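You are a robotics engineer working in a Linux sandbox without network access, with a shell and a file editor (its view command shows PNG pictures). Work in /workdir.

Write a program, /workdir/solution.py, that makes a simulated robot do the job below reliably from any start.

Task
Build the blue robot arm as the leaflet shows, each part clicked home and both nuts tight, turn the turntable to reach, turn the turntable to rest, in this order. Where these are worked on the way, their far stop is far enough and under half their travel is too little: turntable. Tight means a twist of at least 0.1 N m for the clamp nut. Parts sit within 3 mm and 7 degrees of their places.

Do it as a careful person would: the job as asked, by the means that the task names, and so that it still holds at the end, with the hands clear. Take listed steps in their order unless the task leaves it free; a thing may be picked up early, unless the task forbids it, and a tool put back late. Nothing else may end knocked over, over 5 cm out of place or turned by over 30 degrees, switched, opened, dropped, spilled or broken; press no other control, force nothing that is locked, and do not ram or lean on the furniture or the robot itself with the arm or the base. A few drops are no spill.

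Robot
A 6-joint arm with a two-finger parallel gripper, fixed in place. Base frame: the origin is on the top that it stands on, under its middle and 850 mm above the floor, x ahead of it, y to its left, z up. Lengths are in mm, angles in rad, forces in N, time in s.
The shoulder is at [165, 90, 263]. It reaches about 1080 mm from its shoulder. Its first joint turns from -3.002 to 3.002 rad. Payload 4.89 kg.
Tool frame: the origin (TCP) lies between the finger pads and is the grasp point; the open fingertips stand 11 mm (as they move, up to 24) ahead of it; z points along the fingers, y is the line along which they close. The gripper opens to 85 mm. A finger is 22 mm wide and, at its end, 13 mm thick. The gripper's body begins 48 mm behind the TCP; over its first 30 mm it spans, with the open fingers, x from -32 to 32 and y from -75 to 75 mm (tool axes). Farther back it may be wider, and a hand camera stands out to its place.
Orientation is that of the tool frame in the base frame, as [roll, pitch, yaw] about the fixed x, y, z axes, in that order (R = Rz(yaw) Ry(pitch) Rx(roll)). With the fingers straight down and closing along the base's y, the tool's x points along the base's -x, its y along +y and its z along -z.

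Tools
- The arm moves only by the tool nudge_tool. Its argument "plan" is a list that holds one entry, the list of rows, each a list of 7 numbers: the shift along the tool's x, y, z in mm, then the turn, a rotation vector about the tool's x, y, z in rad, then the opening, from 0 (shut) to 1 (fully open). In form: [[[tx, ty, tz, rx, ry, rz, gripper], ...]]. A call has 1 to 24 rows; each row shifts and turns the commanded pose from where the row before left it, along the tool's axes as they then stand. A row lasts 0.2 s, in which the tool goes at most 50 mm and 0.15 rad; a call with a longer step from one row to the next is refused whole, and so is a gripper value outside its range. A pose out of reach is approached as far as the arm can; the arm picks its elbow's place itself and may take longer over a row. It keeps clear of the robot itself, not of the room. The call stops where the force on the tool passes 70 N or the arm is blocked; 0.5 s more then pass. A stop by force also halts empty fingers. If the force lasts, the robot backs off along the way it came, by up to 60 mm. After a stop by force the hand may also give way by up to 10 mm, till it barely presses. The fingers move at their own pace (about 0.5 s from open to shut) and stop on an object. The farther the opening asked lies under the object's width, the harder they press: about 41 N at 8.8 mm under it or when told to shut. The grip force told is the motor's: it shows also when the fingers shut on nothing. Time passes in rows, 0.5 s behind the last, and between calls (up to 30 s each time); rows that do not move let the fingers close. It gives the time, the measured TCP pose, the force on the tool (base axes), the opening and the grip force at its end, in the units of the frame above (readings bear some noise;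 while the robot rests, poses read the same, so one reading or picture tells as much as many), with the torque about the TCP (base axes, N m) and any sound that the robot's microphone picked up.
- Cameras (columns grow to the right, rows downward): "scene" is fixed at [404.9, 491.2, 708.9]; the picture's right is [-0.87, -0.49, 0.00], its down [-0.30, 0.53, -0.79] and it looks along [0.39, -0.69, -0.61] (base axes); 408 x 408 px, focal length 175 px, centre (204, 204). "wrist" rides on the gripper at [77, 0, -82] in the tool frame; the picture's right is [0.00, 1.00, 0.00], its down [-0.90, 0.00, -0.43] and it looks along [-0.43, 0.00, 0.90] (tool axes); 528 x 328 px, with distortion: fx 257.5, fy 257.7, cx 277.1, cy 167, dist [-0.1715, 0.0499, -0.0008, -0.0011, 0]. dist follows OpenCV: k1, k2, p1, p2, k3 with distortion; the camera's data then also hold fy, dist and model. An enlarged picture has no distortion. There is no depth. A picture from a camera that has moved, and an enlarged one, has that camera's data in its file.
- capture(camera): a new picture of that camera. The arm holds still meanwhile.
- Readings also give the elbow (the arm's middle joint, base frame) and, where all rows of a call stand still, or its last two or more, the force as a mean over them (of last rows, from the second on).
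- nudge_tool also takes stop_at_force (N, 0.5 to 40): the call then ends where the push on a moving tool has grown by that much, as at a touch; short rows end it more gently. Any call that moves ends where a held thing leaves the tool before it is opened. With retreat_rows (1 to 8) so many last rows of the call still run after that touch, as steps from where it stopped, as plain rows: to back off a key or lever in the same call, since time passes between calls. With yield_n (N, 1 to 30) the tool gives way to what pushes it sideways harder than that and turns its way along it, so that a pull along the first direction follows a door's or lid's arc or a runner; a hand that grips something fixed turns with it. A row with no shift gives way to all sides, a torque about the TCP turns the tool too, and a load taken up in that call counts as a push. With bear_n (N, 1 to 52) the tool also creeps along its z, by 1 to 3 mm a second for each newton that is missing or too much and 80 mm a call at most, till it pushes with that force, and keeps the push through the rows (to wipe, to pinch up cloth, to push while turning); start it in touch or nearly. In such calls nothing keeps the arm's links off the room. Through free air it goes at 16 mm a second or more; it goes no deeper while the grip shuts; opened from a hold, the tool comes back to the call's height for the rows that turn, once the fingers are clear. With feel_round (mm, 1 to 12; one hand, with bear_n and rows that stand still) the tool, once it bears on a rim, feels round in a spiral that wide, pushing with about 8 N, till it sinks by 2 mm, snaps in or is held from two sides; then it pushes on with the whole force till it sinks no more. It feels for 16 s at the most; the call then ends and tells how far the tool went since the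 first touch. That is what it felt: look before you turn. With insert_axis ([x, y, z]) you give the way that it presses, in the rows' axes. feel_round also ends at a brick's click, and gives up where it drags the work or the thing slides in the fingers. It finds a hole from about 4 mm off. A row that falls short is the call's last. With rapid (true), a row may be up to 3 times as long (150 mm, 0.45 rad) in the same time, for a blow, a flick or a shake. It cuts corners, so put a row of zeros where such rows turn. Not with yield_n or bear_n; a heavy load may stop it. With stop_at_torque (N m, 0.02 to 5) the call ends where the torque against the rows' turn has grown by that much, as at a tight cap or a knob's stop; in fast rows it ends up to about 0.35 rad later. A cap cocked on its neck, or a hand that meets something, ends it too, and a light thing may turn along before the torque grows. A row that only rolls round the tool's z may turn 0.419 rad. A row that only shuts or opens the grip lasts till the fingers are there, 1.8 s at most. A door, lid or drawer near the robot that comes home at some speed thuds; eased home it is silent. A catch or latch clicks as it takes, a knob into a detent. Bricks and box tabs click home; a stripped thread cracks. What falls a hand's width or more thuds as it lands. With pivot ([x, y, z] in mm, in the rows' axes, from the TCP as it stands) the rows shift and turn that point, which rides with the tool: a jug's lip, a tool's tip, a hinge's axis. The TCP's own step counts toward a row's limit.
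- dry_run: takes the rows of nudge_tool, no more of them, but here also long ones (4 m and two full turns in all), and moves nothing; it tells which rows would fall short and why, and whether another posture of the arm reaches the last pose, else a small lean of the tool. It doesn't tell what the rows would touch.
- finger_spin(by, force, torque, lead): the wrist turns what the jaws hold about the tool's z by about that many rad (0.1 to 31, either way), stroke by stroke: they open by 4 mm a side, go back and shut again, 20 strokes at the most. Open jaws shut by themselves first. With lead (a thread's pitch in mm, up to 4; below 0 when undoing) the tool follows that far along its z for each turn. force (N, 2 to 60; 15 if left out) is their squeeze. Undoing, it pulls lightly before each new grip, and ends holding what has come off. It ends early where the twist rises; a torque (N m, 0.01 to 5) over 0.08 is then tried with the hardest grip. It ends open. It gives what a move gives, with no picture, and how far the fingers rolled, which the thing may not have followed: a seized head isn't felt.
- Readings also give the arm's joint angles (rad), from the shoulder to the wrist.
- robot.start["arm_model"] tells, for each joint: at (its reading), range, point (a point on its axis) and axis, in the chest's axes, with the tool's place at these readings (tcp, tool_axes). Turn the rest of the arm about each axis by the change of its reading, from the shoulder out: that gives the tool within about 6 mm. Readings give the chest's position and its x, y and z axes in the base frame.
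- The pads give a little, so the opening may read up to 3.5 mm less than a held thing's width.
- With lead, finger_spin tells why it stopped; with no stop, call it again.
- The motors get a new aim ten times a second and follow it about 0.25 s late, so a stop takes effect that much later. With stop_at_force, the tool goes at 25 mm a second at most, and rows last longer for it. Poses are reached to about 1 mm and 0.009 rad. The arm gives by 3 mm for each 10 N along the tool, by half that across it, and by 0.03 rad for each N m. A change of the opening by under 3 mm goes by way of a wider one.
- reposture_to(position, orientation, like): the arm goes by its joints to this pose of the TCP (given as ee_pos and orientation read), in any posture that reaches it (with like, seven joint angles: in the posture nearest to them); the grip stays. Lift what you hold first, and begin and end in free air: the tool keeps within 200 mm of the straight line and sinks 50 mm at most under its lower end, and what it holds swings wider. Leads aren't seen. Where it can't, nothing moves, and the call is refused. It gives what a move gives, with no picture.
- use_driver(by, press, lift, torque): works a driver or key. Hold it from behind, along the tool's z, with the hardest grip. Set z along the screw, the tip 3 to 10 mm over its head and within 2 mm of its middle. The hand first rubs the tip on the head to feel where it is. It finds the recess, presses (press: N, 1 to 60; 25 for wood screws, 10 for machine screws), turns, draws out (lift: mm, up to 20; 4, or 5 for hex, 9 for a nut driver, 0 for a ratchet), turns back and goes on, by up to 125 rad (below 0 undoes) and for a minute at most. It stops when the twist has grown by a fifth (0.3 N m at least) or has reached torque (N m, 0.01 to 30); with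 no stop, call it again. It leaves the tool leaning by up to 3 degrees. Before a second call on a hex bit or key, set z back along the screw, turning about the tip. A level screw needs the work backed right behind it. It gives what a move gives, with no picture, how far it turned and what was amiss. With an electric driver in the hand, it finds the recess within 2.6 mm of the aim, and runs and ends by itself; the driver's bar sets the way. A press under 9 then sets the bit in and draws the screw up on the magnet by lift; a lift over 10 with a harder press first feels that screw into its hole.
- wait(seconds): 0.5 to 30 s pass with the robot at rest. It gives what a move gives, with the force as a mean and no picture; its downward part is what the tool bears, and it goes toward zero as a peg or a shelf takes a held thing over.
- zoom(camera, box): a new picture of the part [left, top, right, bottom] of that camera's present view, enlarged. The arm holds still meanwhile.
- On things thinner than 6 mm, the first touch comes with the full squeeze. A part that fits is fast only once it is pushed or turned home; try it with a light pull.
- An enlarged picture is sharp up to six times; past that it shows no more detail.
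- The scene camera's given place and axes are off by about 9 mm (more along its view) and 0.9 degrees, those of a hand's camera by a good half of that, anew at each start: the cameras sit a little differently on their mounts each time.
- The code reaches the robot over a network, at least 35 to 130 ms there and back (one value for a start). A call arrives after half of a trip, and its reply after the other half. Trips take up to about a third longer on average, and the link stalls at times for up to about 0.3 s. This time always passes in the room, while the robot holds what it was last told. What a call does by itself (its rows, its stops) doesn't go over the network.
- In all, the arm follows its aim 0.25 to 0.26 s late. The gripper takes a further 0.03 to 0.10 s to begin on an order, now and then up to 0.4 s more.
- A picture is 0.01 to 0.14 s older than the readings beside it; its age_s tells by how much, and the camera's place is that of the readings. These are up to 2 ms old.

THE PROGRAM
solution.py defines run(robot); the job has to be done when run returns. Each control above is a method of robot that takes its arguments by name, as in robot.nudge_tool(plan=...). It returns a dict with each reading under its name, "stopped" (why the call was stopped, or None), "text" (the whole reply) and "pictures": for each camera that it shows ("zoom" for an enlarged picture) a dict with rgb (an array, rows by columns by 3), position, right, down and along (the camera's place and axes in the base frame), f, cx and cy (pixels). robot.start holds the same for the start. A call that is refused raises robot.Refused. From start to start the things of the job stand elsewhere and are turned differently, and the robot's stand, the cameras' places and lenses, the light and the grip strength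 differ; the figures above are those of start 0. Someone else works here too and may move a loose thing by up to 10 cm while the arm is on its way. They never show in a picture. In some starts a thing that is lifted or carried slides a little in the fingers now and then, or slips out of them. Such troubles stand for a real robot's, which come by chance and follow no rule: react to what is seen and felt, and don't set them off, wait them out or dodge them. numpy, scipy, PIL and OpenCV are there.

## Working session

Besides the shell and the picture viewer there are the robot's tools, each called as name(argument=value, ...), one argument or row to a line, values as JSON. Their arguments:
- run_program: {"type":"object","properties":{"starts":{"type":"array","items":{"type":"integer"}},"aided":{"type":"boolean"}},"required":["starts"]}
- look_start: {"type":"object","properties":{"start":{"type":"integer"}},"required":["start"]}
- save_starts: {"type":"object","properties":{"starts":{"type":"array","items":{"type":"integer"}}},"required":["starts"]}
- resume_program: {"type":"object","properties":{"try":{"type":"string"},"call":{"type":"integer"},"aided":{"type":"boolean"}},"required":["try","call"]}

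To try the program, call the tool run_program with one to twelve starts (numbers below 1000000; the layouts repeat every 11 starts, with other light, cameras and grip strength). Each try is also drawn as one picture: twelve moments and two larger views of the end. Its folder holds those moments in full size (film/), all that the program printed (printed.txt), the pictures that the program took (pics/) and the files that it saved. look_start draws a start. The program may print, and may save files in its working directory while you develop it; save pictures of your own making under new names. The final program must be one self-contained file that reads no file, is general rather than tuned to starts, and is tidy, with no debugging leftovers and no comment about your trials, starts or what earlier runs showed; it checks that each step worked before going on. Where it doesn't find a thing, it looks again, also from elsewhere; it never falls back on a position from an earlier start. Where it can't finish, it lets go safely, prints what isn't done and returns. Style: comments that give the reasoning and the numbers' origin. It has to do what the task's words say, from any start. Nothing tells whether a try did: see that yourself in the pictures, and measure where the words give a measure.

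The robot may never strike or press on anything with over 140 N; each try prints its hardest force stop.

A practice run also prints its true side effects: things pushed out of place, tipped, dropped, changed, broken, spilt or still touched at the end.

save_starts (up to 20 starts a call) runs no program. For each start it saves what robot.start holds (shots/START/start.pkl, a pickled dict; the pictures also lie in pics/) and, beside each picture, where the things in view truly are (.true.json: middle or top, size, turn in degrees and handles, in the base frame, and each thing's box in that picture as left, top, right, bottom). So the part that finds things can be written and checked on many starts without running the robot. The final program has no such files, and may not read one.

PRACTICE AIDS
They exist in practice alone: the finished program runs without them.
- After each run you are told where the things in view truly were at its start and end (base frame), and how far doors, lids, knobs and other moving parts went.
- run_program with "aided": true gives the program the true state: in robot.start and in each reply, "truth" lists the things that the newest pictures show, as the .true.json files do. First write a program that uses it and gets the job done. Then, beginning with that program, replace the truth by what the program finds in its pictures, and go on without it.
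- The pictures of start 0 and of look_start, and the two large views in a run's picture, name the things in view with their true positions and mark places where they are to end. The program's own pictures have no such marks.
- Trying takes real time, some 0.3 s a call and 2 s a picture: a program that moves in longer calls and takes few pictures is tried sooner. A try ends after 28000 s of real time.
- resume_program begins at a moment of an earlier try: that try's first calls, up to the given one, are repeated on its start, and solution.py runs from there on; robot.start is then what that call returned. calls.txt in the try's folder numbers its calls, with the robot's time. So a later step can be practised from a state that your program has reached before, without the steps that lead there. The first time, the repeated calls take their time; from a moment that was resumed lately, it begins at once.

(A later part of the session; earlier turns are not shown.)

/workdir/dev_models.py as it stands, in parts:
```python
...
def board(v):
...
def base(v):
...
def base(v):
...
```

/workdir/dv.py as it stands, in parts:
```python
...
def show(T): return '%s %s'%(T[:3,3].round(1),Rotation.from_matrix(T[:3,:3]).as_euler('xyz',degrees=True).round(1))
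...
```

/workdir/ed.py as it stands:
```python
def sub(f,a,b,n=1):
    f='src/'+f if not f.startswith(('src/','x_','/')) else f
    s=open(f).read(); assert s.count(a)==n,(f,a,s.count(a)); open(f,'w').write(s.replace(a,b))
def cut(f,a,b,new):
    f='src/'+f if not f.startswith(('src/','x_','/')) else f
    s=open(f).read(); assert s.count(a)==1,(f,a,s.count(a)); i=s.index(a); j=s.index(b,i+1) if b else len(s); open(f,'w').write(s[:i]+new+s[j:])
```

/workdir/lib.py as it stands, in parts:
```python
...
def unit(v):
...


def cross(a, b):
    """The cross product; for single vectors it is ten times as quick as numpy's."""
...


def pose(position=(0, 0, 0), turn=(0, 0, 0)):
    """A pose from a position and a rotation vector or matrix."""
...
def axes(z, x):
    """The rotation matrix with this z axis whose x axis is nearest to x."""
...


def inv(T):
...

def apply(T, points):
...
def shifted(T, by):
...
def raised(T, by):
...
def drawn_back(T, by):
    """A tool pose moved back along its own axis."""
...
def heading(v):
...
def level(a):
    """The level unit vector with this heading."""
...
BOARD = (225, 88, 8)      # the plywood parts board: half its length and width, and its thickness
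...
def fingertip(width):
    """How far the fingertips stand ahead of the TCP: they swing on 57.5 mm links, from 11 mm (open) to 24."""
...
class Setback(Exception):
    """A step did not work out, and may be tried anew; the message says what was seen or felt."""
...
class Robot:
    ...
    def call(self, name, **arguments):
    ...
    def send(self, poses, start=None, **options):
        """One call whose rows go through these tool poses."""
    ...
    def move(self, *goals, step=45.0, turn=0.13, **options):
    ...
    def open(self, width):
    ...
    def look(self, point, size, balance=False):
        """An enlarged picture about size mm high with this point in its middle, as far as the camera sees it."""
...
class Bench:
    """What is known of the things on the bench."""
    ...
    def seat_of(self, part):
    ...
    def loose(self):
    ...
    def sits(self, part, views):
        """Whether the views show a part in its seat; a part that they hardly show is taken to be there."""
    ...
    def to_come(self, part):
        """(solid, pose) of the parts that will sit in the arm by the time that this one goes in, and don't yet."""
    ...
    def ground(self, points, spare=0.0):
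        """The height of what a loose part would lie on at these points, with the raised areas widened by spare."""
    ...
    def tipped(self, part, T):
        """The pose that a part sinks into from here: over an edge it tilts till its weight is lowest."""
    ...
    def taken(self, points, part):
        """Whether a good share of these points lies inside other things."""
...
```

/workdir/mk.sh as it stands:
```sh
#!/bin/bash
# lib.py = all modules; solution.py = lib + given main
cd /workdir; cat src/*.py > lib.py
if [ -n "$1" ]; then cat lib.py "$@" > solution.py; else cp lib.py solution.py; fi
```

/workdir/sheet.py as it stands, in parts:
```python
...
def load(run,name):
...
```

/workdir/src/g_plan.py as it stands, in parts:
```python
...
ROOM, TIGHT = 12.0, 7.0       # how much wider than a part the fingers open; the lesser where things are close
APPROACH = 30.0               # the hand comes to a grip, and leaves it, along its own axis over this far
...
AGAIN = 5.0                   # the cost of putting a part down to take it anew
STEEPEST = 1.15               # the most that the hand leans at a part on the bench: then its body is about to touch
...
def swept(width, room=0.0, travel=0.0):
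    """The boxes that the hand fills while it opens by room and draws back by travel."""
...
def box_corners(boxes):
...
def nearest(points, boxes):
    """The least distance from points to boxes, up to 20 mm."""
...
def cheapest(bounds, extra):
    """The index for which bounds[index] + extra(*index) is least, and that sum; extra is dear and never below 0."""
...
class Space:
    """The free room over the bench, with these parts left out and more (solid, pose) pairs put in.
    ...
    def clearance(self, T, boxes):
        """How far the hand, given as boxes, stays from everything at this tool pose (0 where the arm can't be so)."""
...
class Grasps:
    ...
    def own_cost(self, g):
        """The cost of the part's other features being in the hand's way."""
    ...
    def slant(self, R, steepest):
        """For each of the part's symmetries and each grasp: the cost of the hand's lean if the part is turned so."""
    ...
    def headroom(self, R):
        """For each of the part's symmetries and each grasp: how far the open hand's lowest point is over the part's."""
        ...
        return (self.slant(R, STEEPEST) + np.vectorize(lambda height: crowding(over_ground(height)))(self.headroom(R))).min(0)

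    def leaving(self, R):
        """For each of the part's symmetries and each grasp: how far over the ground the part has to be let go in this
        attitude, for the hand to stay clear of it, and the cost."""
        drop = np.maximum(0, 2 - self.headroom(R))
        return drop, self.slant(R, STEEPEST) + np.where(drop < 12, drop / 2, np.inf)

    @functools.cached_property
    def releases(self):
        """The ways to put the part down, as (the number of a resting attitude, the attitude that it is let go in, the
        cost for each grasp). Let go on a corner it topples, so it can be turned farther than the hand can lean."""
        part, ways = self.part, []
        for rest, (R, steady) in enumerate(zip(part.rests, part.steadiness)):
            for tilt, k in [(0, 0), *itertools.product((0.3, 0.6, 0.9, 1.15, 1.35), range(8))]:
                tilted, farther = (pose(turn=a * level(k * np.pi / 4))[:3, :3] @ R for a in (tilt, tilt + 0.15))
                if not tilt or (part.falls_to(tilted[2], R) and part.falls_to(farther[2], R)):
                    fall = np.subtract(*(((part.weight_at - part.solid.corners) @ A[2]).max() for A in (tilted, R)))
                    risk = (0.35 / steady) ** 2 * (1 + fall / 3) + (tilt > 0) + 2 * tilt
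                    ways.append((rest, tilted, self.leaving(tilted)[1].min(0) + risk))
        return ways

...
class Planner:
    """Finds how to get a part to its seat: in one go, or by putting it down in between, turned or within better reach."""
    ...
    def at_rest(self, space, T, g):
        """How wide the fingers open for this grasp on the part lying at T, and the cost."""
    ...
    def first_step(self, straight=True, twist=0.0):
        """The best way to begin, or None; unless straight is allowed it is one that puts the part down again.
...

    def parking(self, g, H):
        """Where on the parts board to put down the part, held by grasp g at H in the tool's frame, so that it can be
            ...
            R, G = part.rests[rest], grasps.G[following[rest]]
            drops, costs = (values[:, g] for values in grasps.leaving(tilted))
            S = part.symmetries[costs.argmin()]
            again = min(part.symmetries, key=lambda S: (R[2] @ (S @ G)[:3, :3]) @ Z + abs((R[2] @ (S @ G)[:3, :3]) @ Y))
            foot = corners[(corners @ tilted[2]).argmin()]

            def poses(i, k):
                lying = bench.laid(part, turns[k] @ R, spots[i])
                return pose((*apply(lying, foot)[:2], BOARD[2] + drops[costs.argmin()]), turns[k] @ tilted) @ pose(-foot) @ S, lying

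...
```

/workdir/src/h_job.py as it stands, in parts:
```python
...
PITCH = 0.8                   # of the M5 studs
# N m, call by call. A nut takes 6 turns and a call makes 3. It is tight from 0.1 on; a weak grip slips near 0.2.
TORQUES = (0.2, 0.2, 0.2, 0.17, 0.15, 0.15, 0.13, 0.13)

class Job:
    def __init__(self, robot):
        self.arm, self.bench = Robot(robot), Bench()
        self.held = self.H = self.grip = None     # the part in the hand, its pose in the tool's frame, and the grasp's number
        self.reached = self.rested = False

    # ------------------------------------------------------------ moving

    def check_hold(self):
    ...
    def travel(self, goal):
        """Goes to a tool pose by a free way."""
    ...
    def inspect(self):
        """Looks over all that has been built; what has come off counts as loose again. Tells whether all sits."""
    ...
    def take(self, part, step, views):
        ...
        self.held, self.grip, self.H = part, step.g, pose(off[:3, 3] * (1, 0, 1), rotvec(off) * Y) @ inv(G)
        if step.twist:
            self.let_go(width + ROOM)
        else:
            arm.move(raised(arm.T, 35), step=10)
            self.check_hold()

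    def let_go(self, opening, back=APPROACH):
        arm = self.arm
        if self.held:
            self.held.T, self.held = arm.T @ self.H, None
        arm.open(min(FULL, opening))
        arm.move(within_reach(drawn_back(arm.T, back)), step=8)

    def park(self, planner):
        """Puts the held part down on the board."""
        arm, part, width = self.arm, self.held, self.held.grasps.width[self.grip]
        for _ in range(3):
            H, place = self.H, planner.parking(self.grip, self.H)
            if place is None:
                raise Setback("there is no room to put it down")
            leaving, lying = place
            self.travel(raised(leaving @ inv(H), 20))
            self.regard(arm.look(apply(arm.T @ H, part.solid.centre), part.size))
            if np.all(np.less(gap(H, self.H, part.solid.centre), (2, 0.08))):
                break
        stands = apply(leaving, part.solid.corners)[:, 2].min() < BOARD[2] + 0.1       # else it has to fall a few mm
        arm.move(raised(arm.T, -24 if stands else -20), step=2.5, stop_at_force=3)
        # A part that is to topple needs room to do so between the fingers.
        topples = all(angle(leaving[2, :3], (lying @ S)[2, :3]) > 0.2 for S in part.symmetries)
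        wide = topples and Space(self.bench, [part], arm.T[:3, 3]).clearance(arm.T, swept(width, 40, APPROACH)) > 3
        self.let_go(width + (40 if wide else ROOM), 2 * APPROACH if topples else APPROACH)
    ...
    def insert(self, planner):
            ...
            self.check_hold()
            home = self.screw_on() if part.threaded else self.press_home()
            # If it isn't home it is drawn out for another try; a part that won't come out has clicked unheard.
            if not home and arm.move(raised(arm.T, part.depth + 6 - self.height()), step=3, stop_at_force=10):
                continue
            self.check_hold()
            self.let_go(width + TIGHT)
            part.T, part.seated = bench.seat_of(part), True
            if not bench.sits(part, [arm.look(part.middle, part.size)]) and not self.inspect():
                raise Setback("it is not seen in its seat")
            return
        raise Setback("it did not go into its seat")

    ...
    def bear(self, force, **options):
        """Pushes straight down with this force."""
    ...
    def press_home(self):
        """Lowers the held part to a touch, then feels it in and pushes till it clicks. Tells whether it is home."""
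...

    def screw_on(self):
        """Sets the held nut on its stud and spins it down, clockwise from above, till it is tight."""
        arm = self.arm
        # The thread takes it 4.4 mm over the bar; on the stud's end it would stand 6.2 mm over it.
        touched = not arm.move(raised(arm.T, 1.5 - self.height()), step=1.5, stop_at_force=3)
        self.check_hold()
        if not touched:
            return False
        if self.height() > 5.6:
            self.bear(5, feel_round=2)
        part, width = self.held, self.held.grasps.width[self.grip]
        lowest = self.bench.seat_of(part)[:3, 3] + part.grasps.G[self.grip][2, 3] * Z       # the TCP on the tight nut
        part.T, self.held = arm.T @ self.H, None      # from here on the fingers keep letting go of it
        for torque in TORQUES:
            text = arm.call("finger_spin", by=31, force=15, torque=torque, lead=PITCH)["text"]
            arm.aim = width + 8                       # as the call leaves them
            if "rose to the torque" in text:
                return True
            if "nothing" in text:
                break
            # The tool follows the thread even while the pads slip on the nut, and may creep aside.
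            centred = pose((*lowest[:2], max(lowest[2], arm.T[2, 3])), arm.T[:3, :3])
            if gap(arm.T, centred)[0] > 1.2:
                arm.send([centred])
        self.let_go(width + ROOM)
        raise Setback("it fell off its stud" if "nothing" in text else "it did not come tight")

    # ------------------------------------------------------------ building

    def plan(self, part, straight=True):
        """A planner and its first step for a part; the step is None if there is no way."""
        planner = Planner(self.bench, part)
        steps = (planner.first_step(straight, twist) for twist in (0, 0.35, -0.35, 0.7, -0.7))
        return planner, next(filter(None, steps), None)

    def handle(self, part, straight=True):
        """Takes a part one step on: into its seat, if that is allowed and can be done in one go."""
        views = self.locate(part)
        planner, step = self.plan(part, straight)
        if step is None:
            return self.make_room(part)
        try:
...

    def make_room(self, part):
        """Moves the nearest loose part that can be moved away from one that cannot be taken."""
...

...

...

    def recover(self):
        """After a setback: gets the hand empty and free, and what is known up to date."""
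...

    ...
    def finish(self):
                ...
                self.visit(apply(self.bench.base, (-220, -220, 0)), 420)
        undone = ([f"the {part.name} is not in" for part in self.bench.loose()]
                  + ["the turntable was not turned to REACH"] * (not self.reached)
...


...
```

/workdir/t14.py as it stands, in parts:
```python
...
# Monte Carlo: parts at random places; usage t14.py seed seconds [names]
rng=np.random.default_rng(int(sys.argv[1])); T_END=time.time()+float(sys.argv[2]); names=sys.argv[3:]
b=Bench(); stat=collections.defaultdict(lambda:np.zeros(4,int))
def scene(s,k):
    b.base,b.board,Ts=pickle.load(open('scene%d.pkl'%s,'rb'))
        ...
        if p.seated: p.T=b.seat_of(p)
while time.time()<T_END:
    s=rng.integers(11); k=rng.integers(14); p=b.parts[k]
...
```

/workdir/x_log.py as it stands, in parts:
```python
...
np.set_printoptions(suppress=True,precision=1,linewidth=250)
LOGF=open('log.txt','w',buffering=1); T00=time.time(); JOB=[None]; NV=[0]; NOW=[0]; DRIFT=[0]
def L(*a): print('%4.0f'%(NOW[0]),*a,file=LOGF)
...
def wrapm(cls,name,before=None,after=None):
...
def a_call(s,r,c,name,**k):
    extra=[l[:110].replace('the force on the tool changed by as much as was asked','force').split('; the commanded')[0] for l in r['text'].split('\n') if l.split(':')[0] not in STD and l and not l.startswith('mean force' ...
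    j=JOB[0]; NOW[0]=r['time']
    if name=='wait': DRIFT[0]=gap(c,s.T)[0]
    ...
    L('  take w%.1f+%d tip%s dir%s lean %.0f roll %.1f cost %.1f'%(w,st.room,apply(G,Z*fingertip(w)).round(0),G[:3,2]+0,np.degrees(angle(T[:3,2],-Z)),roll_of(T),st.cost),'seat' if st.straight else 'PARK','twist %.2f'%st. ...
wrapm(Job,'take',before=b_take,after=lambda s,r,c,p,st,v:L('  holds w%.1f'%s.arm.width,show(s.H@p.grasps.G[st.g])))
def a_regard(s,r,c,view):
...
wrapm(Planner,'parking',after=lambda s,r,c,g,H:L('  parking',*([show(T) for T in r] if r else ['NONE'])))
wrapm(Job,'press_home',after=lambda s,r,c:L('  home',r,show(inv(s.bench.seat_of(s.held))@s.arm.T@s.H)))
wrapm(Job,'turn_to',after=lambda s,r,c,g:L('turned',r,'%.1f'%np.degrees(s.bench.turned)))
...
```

```bash
cd /workdir && cp -r src src_021 && cat > e3.py <<'E'
from ed import *
# ---- nuts
cut('h_job.py','# N m, call by call.','\n\nclass Job',"TIGHT_TWIST = 0.11            # N m; a nut is tight from 0.1 on\n")
cut('h_job.py','    def screw_on(self):','    # ------------------------------------------------------------ building','''    def screw_on(self):
        """Sets the held nut on its stud and screws it tight; tells whether it found the stud."""
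        arm = self.arm
        # The thread takes it 4.4 mm over the bar; on the stud's end it would stand 6.2 mm over it.
        touched = not arm.move(raised(arm.T, 1.5 - self.height()), step=1.5, stop_at_force=3)
        self.check_hold()
        if touched and self.height() > 5.6:
            self.bear(5, feel_round=2)
        if touched:
            self.tighten()
        return touched

    def tighten(self):
        """Spins the held nut down its stud, clockwise from above, then turns it on with the hardest grip."""
        arm, nut, width = self.arm, self.held, self.held.grasps.width[self.grip]
        seated = pose(self.bench.seat_of(nut)[:3, 3] + nut.grasps.G[self.grip][2, 3] * Z, arm.T[:3, :3])
        nut.T, self.held = arm.T @ self.H, None       # from here on the fingers keep letting go of it

        def spin(by, force, torque):
            text = arm.call("finger_spin", by=by, force=force, torque=torque, lead=PITCH)["text"]
            arm.aim = width + 8                       # as the call leaves the fingers
            if "nothing" in text:
                self.let_go(width + ROOM)
                raise Setback("it fell off its stud")
            # The tool follows the thread even while the pads slip on the nut, and may creep aside.
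            arm.move(raised(seated, max(0, arm.T[2, 3] - seated[2, 3])))
            return "rose to the torque" in text

        def stands_twist():
            arm.open(0)
            arm.send([arm.T @ pose(turn=0.025 * k * Z) for k in range(1, 25)], stop_at_torque=TIGHT_TWIST)
            stood = "torque" in (arm.stopped or "")
            arm.open(width + 8)
            return stood

        # It runs freely for 6 turns, of which a call makes 2 or 3. On the bar the twist grows by 0.1 N m in 0.15 rad.
        # The pads slip at 0.006 N m for each newton of grip, so a weak grip gets it tight but never feels 0.2 N m.
        down = 0
        for _ in range(8):
            if spin(31, 15, 0.06):
                down += 1
                if spin(6, 60, 0.2) or stands_twist():
                    return
                if down == 3:
                    self.doubts.append(f"the {nut.name} is down, but the pads slip on it under {TIGHT_TWIST} N m")
                    return
        self.let_go(width + ROOM)
        raise Setback("it did not come down its stud")

''')
sub('h_job.py','''        self.reached = self.rested = False
''','''        self.reached = self.rested = False
        self.doubts = []
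''')
sub('h_job.py','''undone = ([f"the {part.name} is not in" for part in self.bench.loose()]''','''undone = ([f"the {part.name} is not in" for part in self.bench.loose()] + self.doubts''')
# ---- taking a part that stands in its seat
sub('h_job.py','''        if step.twist:
            self.let_go(width + ROOM)
        else:
            arm.move(raised(arm.T, 35), step=10)
            self.check_hold()
''','''        if step.twist:
            self.let_go(width + ROOM)
        elif self.is_fast():
            if part.threaded:
                self.tighten()
            self.leave_seated(part)
        else:
            arm.move(raised(arm.T, 35), step=10)
            self.check_hold()

    def is_fast(self):
        """Tries a held part that stands in its seat with a light pull: it may have clicked unheard."""
        arm, part, start = self.arm, self.held, self.arm.T
        off = apply(arm.T @ self.H, part.solid.centre) - apply(self.bench.seat_of(part), part.solid.centre)
        if np.hypot(*off[:2]) > 5 or not -10 < off[2] < part.depth:
            return False
        # The arm gives by 3 mm under the 10 N that would lift the base.
        came = arm.move(raised(start, 7), step=1, stop_at_force=5)
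        self.check_hold()
        if not came:
            arm.move(start)
        return not came

    def leave_seated(self, part):
        """Lets go of a part that is home, and sees that it stays there."""
        self.let_go(part.grasps.width[self.grip] + TIGHT)
        part.T, part.seated = self.bench.seat_of(part), True
        if not self.bench.sits(part, [self.arm.look(part.middle, part.size)]) and not self.inspect():
            raise Setback("it is not seen in its seat")
''')
sub('h_job.py','''            home = self.screw_on() if part.threaded else self.press_home()
            # If it isn't home it is drawn out for another try; a part that won't come out has clicked unheard.
            if not home and arm.move(raised(arm.T, part.depth + 6 - self.height()), step=3, stop_at_force=10):
                continue
            self.check_hold()
            self.let_go(width + TIGHT)
            part.T, part.seated = bench.seat_of(part), True
            if not bench.sits(part, [arm.look(part.middle, part.size)]) and not self.inspect():
                raise Setback("it is not seen in its seat")
            return
''','''            if self.screw_on() if part.threaded else (self.press_home() or (self.height() < 3 and self.is_fast())):
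                return self.leave_seated(part)
            arm.move(raised(arm.T, part.depth + 6 - self.height()), step=3, stop_at_force=10)
            self.check_hold()
''')
# ---- parking with the real hold
sub('g_plan.py','''            drops, costs = (values[:, g] for values in grasps.leaving(tilted))
            S = part.symmetries[costs.argmin()]
''','''            S = part.symmetries[grasps.leaving(tilted)[:, g].argmin()]
''')
sub('g_plan.py','''            foot = corners[(corners @ tilted[2]).argmin()]
''','''            foot = corners[(corners @ tilted[2]).argmin()]
            drop = max(0, 2 - ((apply(S @ inv(H), box_corners(swept(grasps.width[g], ROOM))) - foot) @ tilted[2]).min())
''')
sub('g_plan.py','BOARD[2] + drops[costs.argmin()])','BOARD[2] + drop)')
cut('g_plan.py','    def leaving(self, R):','    @functools.cached_property\n    def releases','''    def leaving(self, R):
        """For each of the part's symmetries and each grasp: the cost of letting it go in this attitude. It has to fall
        a few mm where the hand would meet the ground first."""
        drop = np.maximum(0, 2 - self.headroom(R))
        return self.slant(R, STEEPEST) + np.where(drop < 12, drop / 2, np.inf)

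''')
sub('g_plan.py','self.leaving(tilted)[1].min(0)','self.leaving(tilted).min(0)')
# ---- shove
sub('g_plan.py','''    def parking(self, g, H):''','''    def shove(self):
        """For a part that cannot be gripped where it lies: the pose of the shut hand behind it, and the push that takes
        it to where it can be. None if there is no such push."""
        bench, part, grasps = self.bench, self.part, self.grasps
        points, weight = apply(part.T, part.solid.skin[::2]), apply(part.T, part.weight_at)

        def astray(point):
            return (abs(apply(inv(bench.board), point)[:2]) - BOARD[:2]).max()

        for far, k in itertools.product((30, 60, 100, 140), range(16)):
            push = far * level(heading(bench.board[:3, 0]) + k * np.pi / 8)
            if astray(weight + push) > max(80, astray(weight)) or any(
                    np.any(bench.ground(moved) > moved[:, 2] + 2) or bench.taken(moved, part)
                    for moved in points + np.linspace(push / 6, push, 6)[:, None]):
                continue
            end = bench.tipped(part, shifted(part.T, push))
            space = Space(bench, [part], weight + push)
            _, cost = cheapest(grasps.slant(end, 0.9) + grasps.hold, lambda s, g: grasps.own_cost(g) if grasps.own_cost(g) == np.inf
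                               else self.at_rest(space, end @ part.symmetries[s], g)[1])
            T = self.behind(points, weight, push) if cost < 6 else None
            if T is not None:
                return T, push
        return None

    def behind(self, points, weight, push):
        """A pose from which the shut fingertips can push through the weight of a thing with these points, or None."""
        hand, way = swept(0), unit(push)
        leans = [np.zeros(3)] + [np.tan(lean) * level(heading(way) + k * np.pi / 2) for lean in (0.25, 0.5) for k in range(4)]
        for height, lean, k in itertools.product((2.5, BOARD[2] + 3.5), leans, range(4)):
            T = pose(weight, axes(lean - Z, level(heading(way) + k * np.pi / 2))) @ pose(-fingertip(0) * Z)
            T = raised(T, height - apply(T, box_corners(hand))[:, 2].min())
            while nearest(apply(inv(T), points), swept(0, 0, APPROACH)) < 3:
                T = shifted(T, -2 * way)
            touches = nearest(apply(inv(shifted(T, 9 * way + 1.5 * Z)), points), hand[:4]) == 0
            if touches and all(self.here.clearance(shifted(T, step), swept(0, 0, APPROACH)) > 2.5
                               for step in np.linspace(0 * push, push + 4 * way, 8)):
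                return T
        return None

    def parking(self, g, H):''')
cut('h_job.py','    def make_room(self, part):','    def recover(self):','''    def make_room(self, part, planner):
        """For a part that cannot be gripped where it lies: moves the loose part that is in the way, or else pushes
        the part itself into the open."""
        arm, bench = self.arm, self.bench
        skin = apply(part.T, part.solid.skin[::9])
        distance = {other: other.solid.distance(apply(inv(other.T), skin)).min()
                    for other in bench.loose() if other is not part and other.T is not None}
        near = sorted((other for other in distance if distance[other] < 40), key=distance.get)
        shove = None if near and Planner(bench, part, gone=near).first_step() else planner.shove()
        if shove is None:
            for other in near:
                if self.plan(other, False)[1]:
                    return self.handle(other, False)
            shove = planner.shove()
        if shove is None:
            raise Setback("no grip on it was found")
        start, push = shove
        arm.aim = 0
        self.travel(drawn_back(start, APPROACH))
        if arm.move(start, step=4, stop_at_force=4):
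            arm.move(shifted(start, push + 4 * unit(push)), step=4, stop_at_force=5)
            part.T = bench.tipped(part, shifted(part.T, (arm.T - start)[:3, 3] - 4 * unit(push)))
        arm.move(shifted(arm.T, -2 * unit(push)), drawn_back(arm.T, APPROACH), step=8)

    def next_part(self):
        """The part to handle next and whether it is to go into its seat. Before the arm rises and reaches out over
        the bench, the parts that would then be hard to get at are moved."""
        part, *later = self.bench.loose()
        if part.name == "upper arm":
            for other in later:
                if other.T is not None and not other.cleared and apply(inv(self.bench.base), other.middle)[1] > -150:
                    other.cleared = True
                    step = Planner(self.bench, other, self.bench.to_come(other), later[:later.index(other)] + [part]).first_step()
                    if step is None or step.cost > AGAIN + 4:
                        return other, False
        return part, True

''')
sub('h_job.py','return self.make_room(part)','return self.make_room(part, planner)')
E
python3 e3.py && ./mk.sh && cat > t16.py <<'E'
exec(open('dv.py').read())
exec(open('t14.py').read().split("b=Bench()")[0].split('\n',1)[1].replace("int(sys.argv[1])","0").replace("float(sys.argv[2])","0"))
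b=Bench(); exec('def scene'+open('t14.py').read().split('def scene')[1].split('while time')[0])
for f in sorted(glob.glob('mc/*.pkl')):
    s,k,T=pickle.load(open(f,'rb')); scene(s,k); p=b.parts[k]; p.T=T; t0=time.time()
    r=Planner(b,p).shove(); print(f,p.name,apply(inv(b.base),p.middle).round(0),r and (show(inv(b.base)@r[0]),(r[1]@b.base[:3,:3]).round(0)),'%.0fs'%(time.time()-t0))
scene(10,13); p=b.parts[13]; d=pickle.load(open('runs/021_start10/state1200.pkl','rb')); p.T=d['parts'][13][0]
pl=Planner(b,p); st=pl.first_step(); print(st and (p.grasps.width[st.g],st.cost,st.straight), st and pl.parking(st.g,inv(p.grasps.G[st.g]))); print(pl.shove())
E
python3 t16.py
```

```text
mc/10_4_64066.pkl left clamp nut [  -6. -104.    6.] None 60s
mc/1_3_58541.pkl clamp bar [ 37. -99.   4.] None 56s
mc/2_3_64590.pkl clamp bar [  73. -112.    9.] ('[  44.5 -112.2   35.4] [180.    0.   90.3]', array([30.,  0.,  0.])) 4s
mc/4_10_95448.pkl claw plate [  77. -110.   16.] ('[  40.2 -111.9   35.4] [180.   0.  90.]', array([30., -0.,  0.])) 4s
mc/8_3_48387.pkl clamp bar [  1. -82.   4.] ('[-59.3 -81.1  26.4] [180.    0.   89.7]', array([140.,  -1.,   0.])) 34s
(np.float64(65.9), np.float64(11.716342316905287), False) (array([[  0.5 ,  -0.87,   0.  , 705.43],
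       [  0.87,   0.5 ,   0.  ,  24.1 ],
       [  0.  ,   0.  ,   1.  ,   8.01],
       [  0.  ,   0.  ,   0.  ,   1.  ]]), array([[  0.5 ,  -0.87,   0.  , 705.43],
       [  0.87,   0.5 ,   0.  ,  24.1 ],
       [  0.  ,   0.  ,   1.  ,   8.  ],
       [  0.  ,   0.  ,   0.  ,   1.  ]]))
(array([[ -0.  ,   1.  ,  -0.  , 754.19],
       [  0.97,   0.  ,   0.25,  98.86],
       [  0.25,  -0.  ,  -0.97,  37.39],
       [  0.  ,   0.  ,   0.  ,   1.  ]]), array([30.  ,  0.01,  0.  ]))
```

```bash
cd /workdir && cat > e4.py <<'E'
from ed import *
sub('g_plan.py','''        for height, lean, k in itertools.product((2.5, BOARD[2] + 3.5), leans, range(4)):
            T = pose(weight, axes(''','''        for height, lean, aside, k in itertools.product((2.5, BOARD[2] + 3.5), leans, (0, 6, -6), range(4)):
            T = pose(weight + aside * cross(Z, way), axes(''')
E
python3 e4.py && ./mk.sh && python3 t16.py | head -5
```

```text
mc/10_4_64066.pkl left clamp nut [  -6. -104.    6.] None 73s
mc/1_3_58541.pkl clamp bar [ 37. -99.   4.] ('[-23.6 -93.2  26.4] [180.    0.   90.2]', array([30.,  0.,  0.])) 4s
mc/2_3_64590.pkl clamp bar [  73. -112.    9.] ('[  44.5 -112.2   35.4] [180.    0.   90.3]', array([30.,  0.,  0.])) 6s
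mc/4_10_95448.pkl claw plate [  77. -110.   16.] ('[  40.2 -111.9   35.4] [180.   0.  90.]', array([30., -0.,  0.])) 8s
mc/8_3_48387.pkl clamp bar [  1. -82.   4.] ('[-59.3 -81.1  26.4] [180.    0.   89.7]', array([140.,  -1.,   0.])) 34s
```

```bash
cd /workdir && python3 - <<'E'
s=open('x_log.py').read()
s=s.replace("j=JOB[0]; NOW[0]=r['time']","j=JOB[0]; NOW[0]=r['time']; GF[0]=r['grasp_force']")
s=s.replace("DRIFT=[0]","DRIFT=[0]; GF=[0]")
s=s.replace("L('  holds w%.1f'%s.arm.width,","L('  holds w%.1f %.0fN'%(s.arm.width,GF[0]),")
s=s.replace("wrapm(Job,'press_home'","wrapm(Planner,'shove',after=lambda s,r,c:L('  shove',r and (show(r[0]),r[1])))\nwrapm(Job,'is_fast',after=lambda s,r,c:r and L('  FAST'))\nwrapm(Job,'press_home'")
open('x_log.py','w').write(s)
E
./mk.sh x_log.py && python3 -c "import solution" && rm -f log.txt
```

```text
(no output)
```

run_program(
  starts=[10,11,14,15,18,21,22,23],
)

```text
start 10: the program ran to its end; ended at 1473 s after 709 calls; force stops 0; side effects: none; picture: runs/024_start10/film.png
truly, at the start (base frame, mm): robot arm base middle [885.0, 205.0, 31.0], turned 0.0 degrees; clamp bar middle [415.0, 101.0, 4.0], turned 61.0 degrees; control board middle [896.0, 52.0, 18.0], turned 88.0 degrees; battery pack middle [909.0, -60.0, 19.0], turned -65.0 degrees; shoulder servo middle [515.0, 112.0, 23.0], turned 102.0 degrees; clamp nut middle [618.0, 29.0, 15.0], turned 132.0 degrees; clamp nut middle [466.0, -59.0, 8.0], turned -84.0 degrees; upper arm middle [521.0, -11.0, 27.0], turned -45.0 degrees; elbow servo middle [419.0, -20.0, 18.0], turned -21.0 degrees; servo clip middle [723.0, 127.0, 13.0], turned 21.0 degrees; forearm middle [726.0, -52.0, 28.0], turned 55.0 degrees; claw plate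 middle [820.0, -14.0, 19.0], turned -100.0 degrees; claw servo middle [645.0, 125.0, 15.0], turned 156.0 degrees; claw finger middle [805.0, 105.0, 10.0], turned 177.0 degrees; turntable middle [869.0, 208.0, 68.0], turned to 0.0 degrees (shut 0.0, open 120.0); relay middle [441.0, 580.0, 303.0], turned 0.0 degrees
truly, at the end (base frame, mm): robot arm base middle [884.0, 205.0, 31.0], turned 0.0 degrees; clamp bar middle [868.0, 221.0, 93.0], turned 0.0 degrees; control board middle [967.0, 184.0, 26.0], turned 0.0 degrees; battery pack middle [966.0, 238.0, 22.0], turned 0.0 degrees; shoulder servo middle [868.0, 207.0, 88.0], turned 0.0 degrees; clamp nut middle [834.0, 221.0, 104.0], turned 108.0 degrees; clamp nut middle [902.0, 221.0, 104.0], turned 108.0 degrees; upper arm middle [848.0, 198.0, 145.0], turned 0.0 degrees; elbow servo middle [846.0, 193.0, 209.0], turned 0.0 degrees; servo clip middle [846.0, 207.0, 199.0], turned 180.0 degrees; forearm middle [788.0, 175.0, 228.0], turned 0.0 degrees; claw plate middle [711.0, 175.0, 242.0], turned 0.0 degrees; claw servo middle [711.0, 175.0, 251.0], turned 0.0 degrees; claw finger middle [659.0, 193.0, 242.0], turned 0.0 degrees; claw finger middle [659.0, 159.0, 242.0], turned -1.0 degrees; turntable middle [868.0, 208.0, 68.0], turned to 0.0 degrees (shut 0.0, open 120.0)
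truly, parts that move: turntable turns from 0 (shut) to 120 (open) degrees: 0 at the start, 0 to 120 on the way, 0 at the end; fifth-lowest-row far-right drawer slides from 0 (shut) to 118 (open) mm: 4 at the start, 4 to 4 on the way, 4 at the end; sweep button slides from 0 (shut) to 3 (open) mm: -0 at the start, -0 to -0 on the way, -0 at the end; motors drawer slides from 0 (shut) to 118 (open) mm: 0 at the start, 0 to 0 on the way, 0 at the end
The arm is built, and was turned to REACH and back to REST.

start 11: the program ran to its end; ended at 1392 s after 666 calls; force stops 0; side effects: none; picture: runs/024_start11/film.png
truly, at the start (base frame, mm): robot arm base middle [885.0, 205.0, 31.0], turned 0.0 degrees; clamp bar middle [700.0, 71.0, 12.0], turned -3.0 degrees; control board middle [996.0, 20.0, 10.0], turned -62.0 degrees; battery pack middle [919.0, -79.0, 19.0], turned 81.0 degrees; shoulder servo middle [604.0, 106.0, 24.0], turned -144.0 degrees; clamp nut middle [1074.0, -26.0, 7.0], turned -64.0 degrees; clamp nut middle [541.0, 5.0, 15.0], turned 59.0 degrees; upper arm middle [486.0, 73.0, 25.0], turned 153.0 degrees; elbow servo middle [601.0, -9.0, 26.0], turned -5.0 degrees; servo clip middle [467.0, -48.0, 17.0], turned 9.0 degrees; forearm middle [661.0, -100.0, 20.0], turned 179.0 degrees; claw plate middle [812.0, 56.0, 19.0], turned 3.0 degrees; claw servo middle [707.0, 113.0, 15.0], turned -156.0 degrees; claw finger middle [809.0, -78.0, 14.0], turned 131.0 degrees; claw finger middle [744.0, -17.0, 14.0], turned -4.0 degrees; turntable middle [869.0, 208.0, 68.0], turned to 0.0 degrees (shut 0.0, open 120.0)
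truly, at the end (base frame, mm): robot arm base middle [884.0, 206.0, 31.0], turned 0.0 degrees; clamp bar middle [869.0, 222.0, 93.0], turned 0.0 degrees; control board middle [967.0, 184.0, 26.0], turned 0.0 degrees; battery pack middle [966.0, 238.0, 22.0], turned 0.0 degrees; shoulder servo middle [868.0, 207.0, 88.0], turned -1.0 degrees; clamp nut middle [834.0, 222.0, 104.0], turned -147.0 degrees; clamp nut middle [902.0, 222.0, 104.0], turned 49.0 degrees; upper arm middle [848.0, 199.0, 145.0], turned 0.0 degrees; elbow servo middle [846.0, 193.0, 209.0], turned 0.0 degrees; servo clip middle [846.0, 208.0, 199.0], turned 179.0 degrees; forearm middle [788.0, 176.0, 228.0], turned 0.0 degrees; claw plate middle [711.0, 177.0, 242.0], turned 0.0 degrees; claw servo middle [711.0, 177.0, 251.0], turned -1.0 degrees; claw finger middle [659.0, 194.0, 242.0], turned -1.0 degrees; claw finger middle [658.0, 160.0, 242.0], turned -1.0 degrees; turntable middle [868.0, 209.0, 68.0], turned to 0.0 degrees (shut 0.0, open 120.0)
truly, parts that move: turntable turns from 0 (shut) to 120 (open) degrees: 0 at the start, 0 to 120 on the way, 0 at the end
blue claw finger: it has slid in the fingers so that they would be in the way
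The arm is built, and was turned to REACH and back to REST.

start 14: the program ran to its end; ended at 1461 s after 676 calls; force stops 0; side effects: none; picture: runs/024_start14/film.png
truly, at the start (base frame, mm): robot arm base middle [771.0, -481.0, 31.0], turned -45.0 degrees; clamp bar middle [552.0, -410.0, 11.0], turned 29.0 degrees; control board middle [594.0, -583.0, 18.0], turned 61.0 degrees; battery pack middle [566.0, -658.0, 19.0], turned 131.0 degrees; shoulder servo middle [476.0, -608.0, 25.0], turned 137.0 degrees; clamp nut middle [532.0, -507.0, 15.0], turned 121.0 degrees; clamp nut middle [285.0, -224.0, 7.0], turned -34.0 degrees; upper arm middle [352.0, -327.0, 25.0], turned -2.0 degrees; elbow servo middle [490.0, -347.0, 24.0], turned 173.0 degrees; servo clip middle [494.0, -472.0, 21.0], turned 35.0 degrees; forearm middle [372.0, -434.0, 28.0], turned 62.0 degrees; claw plate middle [835.0, -707.0, 11.0], turned 170.0 degrees; claw servo middle [614.0, -437.0, 15.0], turned -63.0 degrees; claw finger middle [734.0, -654.0, 6.0], turned -55.0 degrees; claw finger middle [664.0, -537.0, 14.0], turned 177.0 degrees; turntable middle [762.0, -467.0, 68.0], turned to 0.0 degrees (shut 0.0, open 120.0)
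truly, at the end (base frame, mm): robot arm base middle [771.0, -480.0, 31.0], turned -45.0 degrees; clamp bar middle [771.0, -458.0, 93.0], turned -45.0 degrees; control board middle [814.0, -554.0, 26.0], turned -45.0 degrees; battery pack middle [851.0, -515.0, 22.0], turned -45.0 degrees; shoulder servo middle [760.0, -468.0, 88.0], turned -45.0 degrees; clamp nut middle [746.0, -434.0, 104.0], turned 100.0 degrees; clamp nut middle [795.0, -482.0, 104.0], turned -53.0 degrees; upper arm middle [740.0, -460.0, 145.0], turned -45.0 degrees; elbow servo middle [735.0, -462.0, 209.0], turned -45.0 degrees; servo clip middle [745.0, -452.0, 199.0], turned 134.0 degrees; forearm middle [682.0, -433.0, 228.0], turned -46.0 degrees; claw plate middle [628.0, -378.0, 242.0], turned -46.0 degrees; claw servo middle [628.0, -378.0, 251.0], turned -46.0 degrees; claw finger middle [604.0, -328.0, 242.0], turned -46.0 degrees; claw finger middle [579.0, -352.0, 242.0], turned -45.0 degrees; turntable middle [761.0, -467.0, 68.0], turned to 0.0 degrees (shut 0.0, open 120.0)
truly, parts that move: turntable turns from 0 (shut) to 120 (open) degrees: 0 at the start, 0 to 120 on the way, 0 at the end
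The arm is built, and was turned to REACH and back to REST.

start 15: the program ran to its end; ended at 1479 s after 688 calls; force stops 0; side effects: none; picture: runs/024_start15/film.png
truly, at the start (base frame, mm): robot arm base middle [885.0, 205.0, 31.0], turned 0.0 degrees; clamp bar middle [719.0, 1.0, 12.0], turned -143.0 degrees; control board middle [674.0, 128.0, 10.0], turned 13.0 degrees; battery pack middle [1052.0, -49.0, 11.0], turned -68.0 degrees; shoulder servo middle [811.0, -84.0, 27.0], turned -88.0 degrees; clamp nut middle [474.0, 12.0, 7.0], turned 162.0 degrees; upper arm middle [459.0, 78.0, 23.0], turned 79.0 degrees; elbow servo middle [418.0, 21.0, 18.0], turned -163.0 degrees; servo clip middle [568.0, -16.0, 21.0], turned -152.0 degrees; forearm middle [632.0, -118.0, 7.0], turned -165.0 degrees; claw plate middle [1022.0, 65.0, 11.0], turned -161.0 degrees; claw servo middle [803.0, 9.0, 23.0], turned 121.0 degrees; claw finger middle [974.0, -27.0, 6.0], turned -7.0 degrees; claw finger middle [848.0, 71.0, 14.0], turned 73.0 degrees; turntable middle [869.0, 208.0, 68.0], turned to 0.0 degrees (shut 0.0, open 120.0); battery pack middle [288.0, 241.0, 46.0], turned 0.0 degrees
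truly, at the end (base frame, mm): robot arm base middle [885.0, 205.0, 31.0], turned 0.0 degrees; clamp bar middle [869.0, 221.0, 93.0], turned 179.0 degrees; control board middle [968.0, 183.0, 26.0], turned 0.0 degrees; battery pack middle [966.0, 238.0, 22.0], turned 0.0 degrees; shoulder servo middle [869.0, 207.0, 88.0], turned 0.0 degrees; clamp nut middle [835.0, 221.0, 104.0], turned 20.0 degrees; clamp nut middle [903.0, 221.0, 104.0], turned -23.0 degrees; upper arm middle [848.0, 198.0, 145.0], turned 0.0 degrees; elbow servo middle [846.0, 193.0, 209.0], turned 0.0 degrees; servo clip middle [846.0, 207.0, 199.0], turned -1.0 degrees; forearm middle [788.0, 176.0, 228.0], turned 0.0 degrees; claw plate middle [711.0, 176.0, 242.0], turned 0.0 degrees; claw servo middle [711.0, 176.0, 251.0], turned 0.0 degrees; claw finger middle [659.0, 193.0, 242.0], turned 1.0 degrees; claw finger middle [659.0, 159.0, 242.0], turned 0.0 degrees; turntable middle [869.0, 209.0, 68.0], turned to 0.0 degrees (shut 0.0, open 120.0)
truly, parts that move: turntable turns from 0 (shut) to 120 (open) degrees: 0 at the start, 0 to 120 on the way, 0 at the end; sweep button slides from 0 (shut) to 3 (open) mm: -0 at the start, -0 to -0 on the way, -0 at the end
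The arm is built, and was turned to REACH and back to REST.

start 18: the program ran to its end; ended at 1400 s after 673 calls; force stops 0; side effects: none; picture: runs/024_start18/film.png
truly, at the start (base frame, mm): robot arm base middle [867.0, 200.0, 31.0], turned -3.0 degrees; clamp bar middle [858.0, 41.0, 9.0], turned -179.0 degrees; control board middle [965.0, 53.0, 10.0], turned 121.0 degrees; battery pack middle [619.0, -89.0, 18.0], turned 79.0 degrees; shoulder servo middle [519.0, 128.0, 19.0], turned 85.0 degrees; clamp nut middle [798.0, 4.0, 15.0], turned 179.0 degrees; upper arm middle [421.0, 69.0, 27.0], turned 110.0 degrees; elbow servo middle [358.0, -35.0, 18.0], turned -103.0 degrees; servo clip middle [555.0, -46.0, 21.0], turned 121.0 degrees; forearm middle [719.0, -85.0, 28.0], turned -164.0 degrees; claw plate middle [712.0, 56.0, 19.0], turned 3.0 degrees; claw servo middle [459.0, -100.0, 15.0], turned -61.0 degrees; claw finger middle [722.0, 0.0, 14.0], turned 179.0 degrees; claw finger middle [604.0, 105.0, 10.0], turned -167.0 degrees; turntable middle [851.0, 204.0, 68.0], turned to 0.0 degrees (shut 0.0, open 120.0); robot arm leaflet middle [562.0, 409.0, 133.0], turned -1.0 degrees
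truly, at the end (base frame, mm): robot arm base middle [866.0, 201.0, 31.0], turned -3.0 degrees; clamp bar middle [852.0, 217.0, 93.0], turned 176.0 degrees; control board middle [948.0, 174.0, 26.0], turned -3.0 degrees; battery pack middle [950.0, 228.0, 21.0], turned -3.0 degrees; shoulder servo middle [850.0, 203.0, 88.0], turned -4.0 degrees; clamp nut middle [885.0, 215.0, 104.0], turned -33.0 degrees; clamp nut middle [817.0, 219.0, 104.0], turned 154.0 degrees; upper arm middle [829.0, 196.0, 145.0], turned -4.0 degrees; elbow servo middle [827.0, 190.0, 209.0], turned -4.0 degrees; servo clip middle [828.0, 205.0, 199.0], turned 176.0 degrees; forearm middle [768.0, 177.0, 228.0], turned -4.0 degrees; claw plate middle [691.0, 183.0, 242.0], turned -5.0 degrees; claw servo middle [691.0, 183.0, 251.0], turned -5.0 degrees; claw finger middle [641.0, 205.0, 242.0], turned -5.0 degrees; claw finger middle [638.0, 171.0, 242.0], turned -5.0 degrees; turntable middle [850.0, 205.0, 68.0], turned to 0.0 degrees (shut 0.0, open 120.0)
truly, parts that move: turntable turns from 0 (shut) to 120 (open) degrees: 0 at the start, 0 to 120 on the way, 0 at the end; fourth-lowest-row far-right drawer slides from 0 (shut) to 118 (open) mm: 0 at the start, 0 to 0 on the way, 0 at the end
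clamp bar: it no longer lies where it did
right clamp nut: it has slid too far in the fingers to be spun
The arm is built, and was turned to REACH and back to REST.

start 21: the program ran to its end; ended at 1447 s after 694 calls; force stops 0; side effects: none; picture: runs/024_start21/film.png
truly, at the start (base frame, mm): robot arm base middle [885.0, 205.0, 31.0], turned 0.0 degrees; clamp bar middle [415.0, 101.0, 4.0], turned 61.0 degrees; control board middle [896.0, 52.0, 18.0], turned 88.0 degrees; battery pack middle [909.0, -60.0, 19.0], turned -65.0 degrees; shoulder servo middle [515.0, 112.0, 23.0], turned 102.0 degrees; clamp nut middle [618.0, 29.0, 15.0], turned 132.0 degrees; clamp nut middle [466.0, -59.0, 8.0], turned -84.0 degrees; upper arm middle [521.0, -11.0, 27.0], turned -45.0 degrees; elbow servo middle [419.0, -20.0, 18.0], turned -21.0 degrees; servo clip middle [723.0, 127.0, 13.0], turned 21.0 degrees; forearm middle [726.0, -52.0, 28.0], turned 55.0 degrees; claw plate middle [820.0, -14.0, 19.0], turned -100.0 degrees; claw servo middle [645.0, 125.0, 15.0], turned 156.0 degrees; claw finger middle [805.0, 105.0, 10.0], turned 177.0 degrees; claw finger middle [1073.0, 118.0, 6.0], turned 45.0 degrees; turntable middle [869.0, 208.0, 68.0], turned to 0.0 degrees (shut 0.0, open 120.0)
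truly, at the end (base frame, mm): robot arm base middle [884.0, 205.0, 31.0], turned 0.0 degrees; clamp bar middle [868.0, 221.0, 93.0], turned -1.0 degrees; control board middle [967.0, 184.0, 26.0], turned 1.0 degrees; battery pack middle [966.0, 237.0, 22.0], turned 0.0 degrees; shoulder servo middle [868.0, 207.0, 88.0], turned -1.0 degrees; clamp nut middle [834.0, 221.0, 104.0], turned 115.0 degrees; clamp nut middle [902.0, 221.0, 104.0], turned 109.0 degrees; upper arm middle [848.0, 198.0, 145.0], turned -1.0 degrees; elbow servo middle [846.0, 193.0, 209.0], turned 0.0 degrees; servo clip middle [846.0, 207.0, 199.0], turned 179.0 degrees; forearm middle [788.0, 176.0, 228.0], turned -1.0 degrees; claw plate middle [711.0, 178.0, 242.0], turned -2.0 degrees; claw servo middle [711.0, 178.0, 251.0], turned -1.0 degrees; claw finger middle [659.0, 197.0, 242.0], turned -2.0 degrees; claw finger middle [658.0, 163.0, 242.0], turned -3.0 degrees; turntable middle [868.0, 208.0, 68.0], turned to 0.0 degrees (shut 0.0, open 120.0)
truly, parts that move: turntable turns from 0 (shut) to 120 (open) degrees: 0 at the start, 0 to 120 on the way, 0 at the end
The arm is built, and was turned to REACH and back to REST.

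start 22: the program ran to its end; ended at 1367 s after 665 calls; force stops 0; side effects: none; picture: runs/024_start22/film.png
truly, at the start (base frame, mm): robot arm base middle [885.0, 205.0, 31.0], turned 0.0 degrees; clamp bar middle [700.0, 71.0, 12.0], turned -3.0 degrees; control board middle [996.0, 20.0, 10.0], turned -62.0 degrees; battery pack middle [919.0, -79.0, 19.0], turned 81.0 degrees; shoulder servo middle [604.0, 106.0, 24.0], turned -144.0 degrees; clamp nut middle [1074.0, -26.0, 7.0], turned -64.0 degrees; clamp nut middle [541.0, 5.0, 15.0], turned 59.0 degrees; upper arm middle [486.0, 73.0, 25.0], turned 153.0 degrees; elbow servo middle [601.0, -9.0, 26.0], turned -5.0 degrees; servo clip middle [467.0, -48.0, 17.0], turned 9.0 degrees; forearm middle [661.0, -100.0, 20.0], turned 179.0 degrees; claw plate middle [812.0, 56.0, 19.0], turned 3.0 degrees; claw servo middle [707.0, 113.0, 15.0], turned -156.0 degrees; claw finger middle [809.0, -78.0, 14.0], turned 131.0 degrees; claw finger middle [744.0, -17.0, 14.0], turned -4.0 degrees; turntable middle [869.0, 208.0, 68.0], turned to 0.0 degrees (shut 0.0, open 120.0)
truly, at the end (base frame, mm): robot arm base middle [884.0, 205.0, 31.0], turned 0.0 degrees; clamp bar middle [869.0, 221.0, 93.0], turned -1.0 degrees; control board middle [967.0, 183.0, 26.0], turned 0.0 degrees; battery pack middle [966.0, 237.0, 21.0], turned 0.0 degrees; shoulder servo middle [868.0, 207.0, 88.0], turned 0.0 degrees; clamp nut middle [902.0, 221.0, 104.0], turned -162.0 degrees; clamp nut middle [834.0, 222.0, 104.0], turned 40.0 degrees; upper arm middle [848.0, 199.0, 145.0], turned 0.0 degrees; elbow servo middle [846.0, 193.0, 209.0], turned 0.0 degrees; servo clip middle [846.0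, 208.0, 199.0], turned 179.0 degrees; forearm middle [788.0, 176.0, 228.0], turned -1.0 degrees; claw plate middle [711.0, 178.0, 242.0], turned -1.0 degrees; claw servo middle [711.0, 178.0, 251.0], turned -1.0 degrees; claw finger middle [659.0, 196.0, 242.0], turned -1.0 degrees; claw finger middle [659.0, 162.0, 242.0], turned -1.0 degrees; turntable middle [868.0, 209.0, 68.0], turned to 0.0 degrees (shut 0.0, open 120.0)
truly, parts that move: turntable turns from 0 (shut) to 120 (open) degrees: 0 at the start, 0 to 120 on the way, 0 at the end
right clamp nut: it no longer lies where it did
The arm is built, and was turned to REACH and back to REST.

start 23: the program ran to its end; ended at 1510 s after 730 calls; force stops 0; side effects: none; picture: runs/024_start23/film.png
truly, at the start (base frame, mm): robot arm base middle [771.0, -481.0, 31.0], turned -45.0 degrees; clamp bar middle [785.0, -751.0, 4.0], turned -66.0 degrees; control board middle [737.0, -610.0, 10.0], turned 165.0 degrees; battery pack middle [565.0, -559.0, 19.0], turned 1.0 degrees; shoulder servo middle [486.0, -331.0, 24.0], turned -15.0 degrees; clamp nut middle [645.0, -617.0, 15.0], turned 176.0 degrees; clamp nut middle [482.0, -534.0, 15.0], turned 172.0 degrees; upper arm middle [317.0, -308.0, 19.0], turned -70.0 degrees; elbow servo middle [363.0, -204.0, 18.0], turned 167.0 degrees; servo clip middle [268.0, -263.0, 13.0], turned -83.0 degrees; forearm middle [380.0, -513.0, 26.0], turned 157.0 degrees; claw plate middle [563.0, -437.0, 19.0], turned 170.0 degrees; claw servo middle [472.0, -622.0, 15.0], turned -166.0 degrees; claw finger middle [359.0, -365.0, 14.0], turned 122.0 degrees; claw finger middle [605.0, -666.0, 14.0], turned -110.0 degrees; turntable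 middle [762.0, -467.0, 68.0], turned to 0.0 degrees (shut 0.0, open 120.0)
truly, at the end (base frame, mm): robot arm base middle [770.0, -480.0, 31.0], turned -45.0 degrees; clamp bar middle [770.0, -458.0, 93.0], turned -45.0 degrees; control board middle [814.0, -554.0, 26.0], turned -45.0 degrees; battery pack middle [851.0, -515.0, 22.0], turned -45.0 degrees; shoulder servo middle [760.0, -468.0, 88.0], turned -44.0 degrees; clamp nut middle [746.0, -434.0, 104.0], turned -175.0 degrees; clamp nut middle [795.0, -481.0, 104.0], turned 153.0 degrees; upper arm middle [740.0, -460.0, 145.0], turned -45.0 degrees; elbow servo middle [735.0, -463.0, 209.0], turned -44.0 degrees; servo clip middle [745.0, -452.0, 199.0], turned -45.0 degrees; forearm middle [681.0, -434.0, 228.0], turned -45.0 degrees; claw plate middle [626.0, -380.0, 242.0], turned -44.0 degrees; claw servo middle [626.0, -380.0, 251.0], turned -44.0 degrees; claw finger middle [601.0, -332.0, 242.0], turned -46.0 degrees; claw finger middle [577.0, -356.0, 242.0], turned -44.0 degrees; turntable middle [761.0, -467.0, 68.0], turned to 0.0 degrees (shut 0.0, open 120.0)
truly, parts that move: turntable turns from 0 (shut) to 120 (open) degrees: 0 at the start, 0 to 120 on the way, 0 at the end
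elbow servo: it slipped out of the fingers
The arm is built, and was turned to REACH and back to REST.
```

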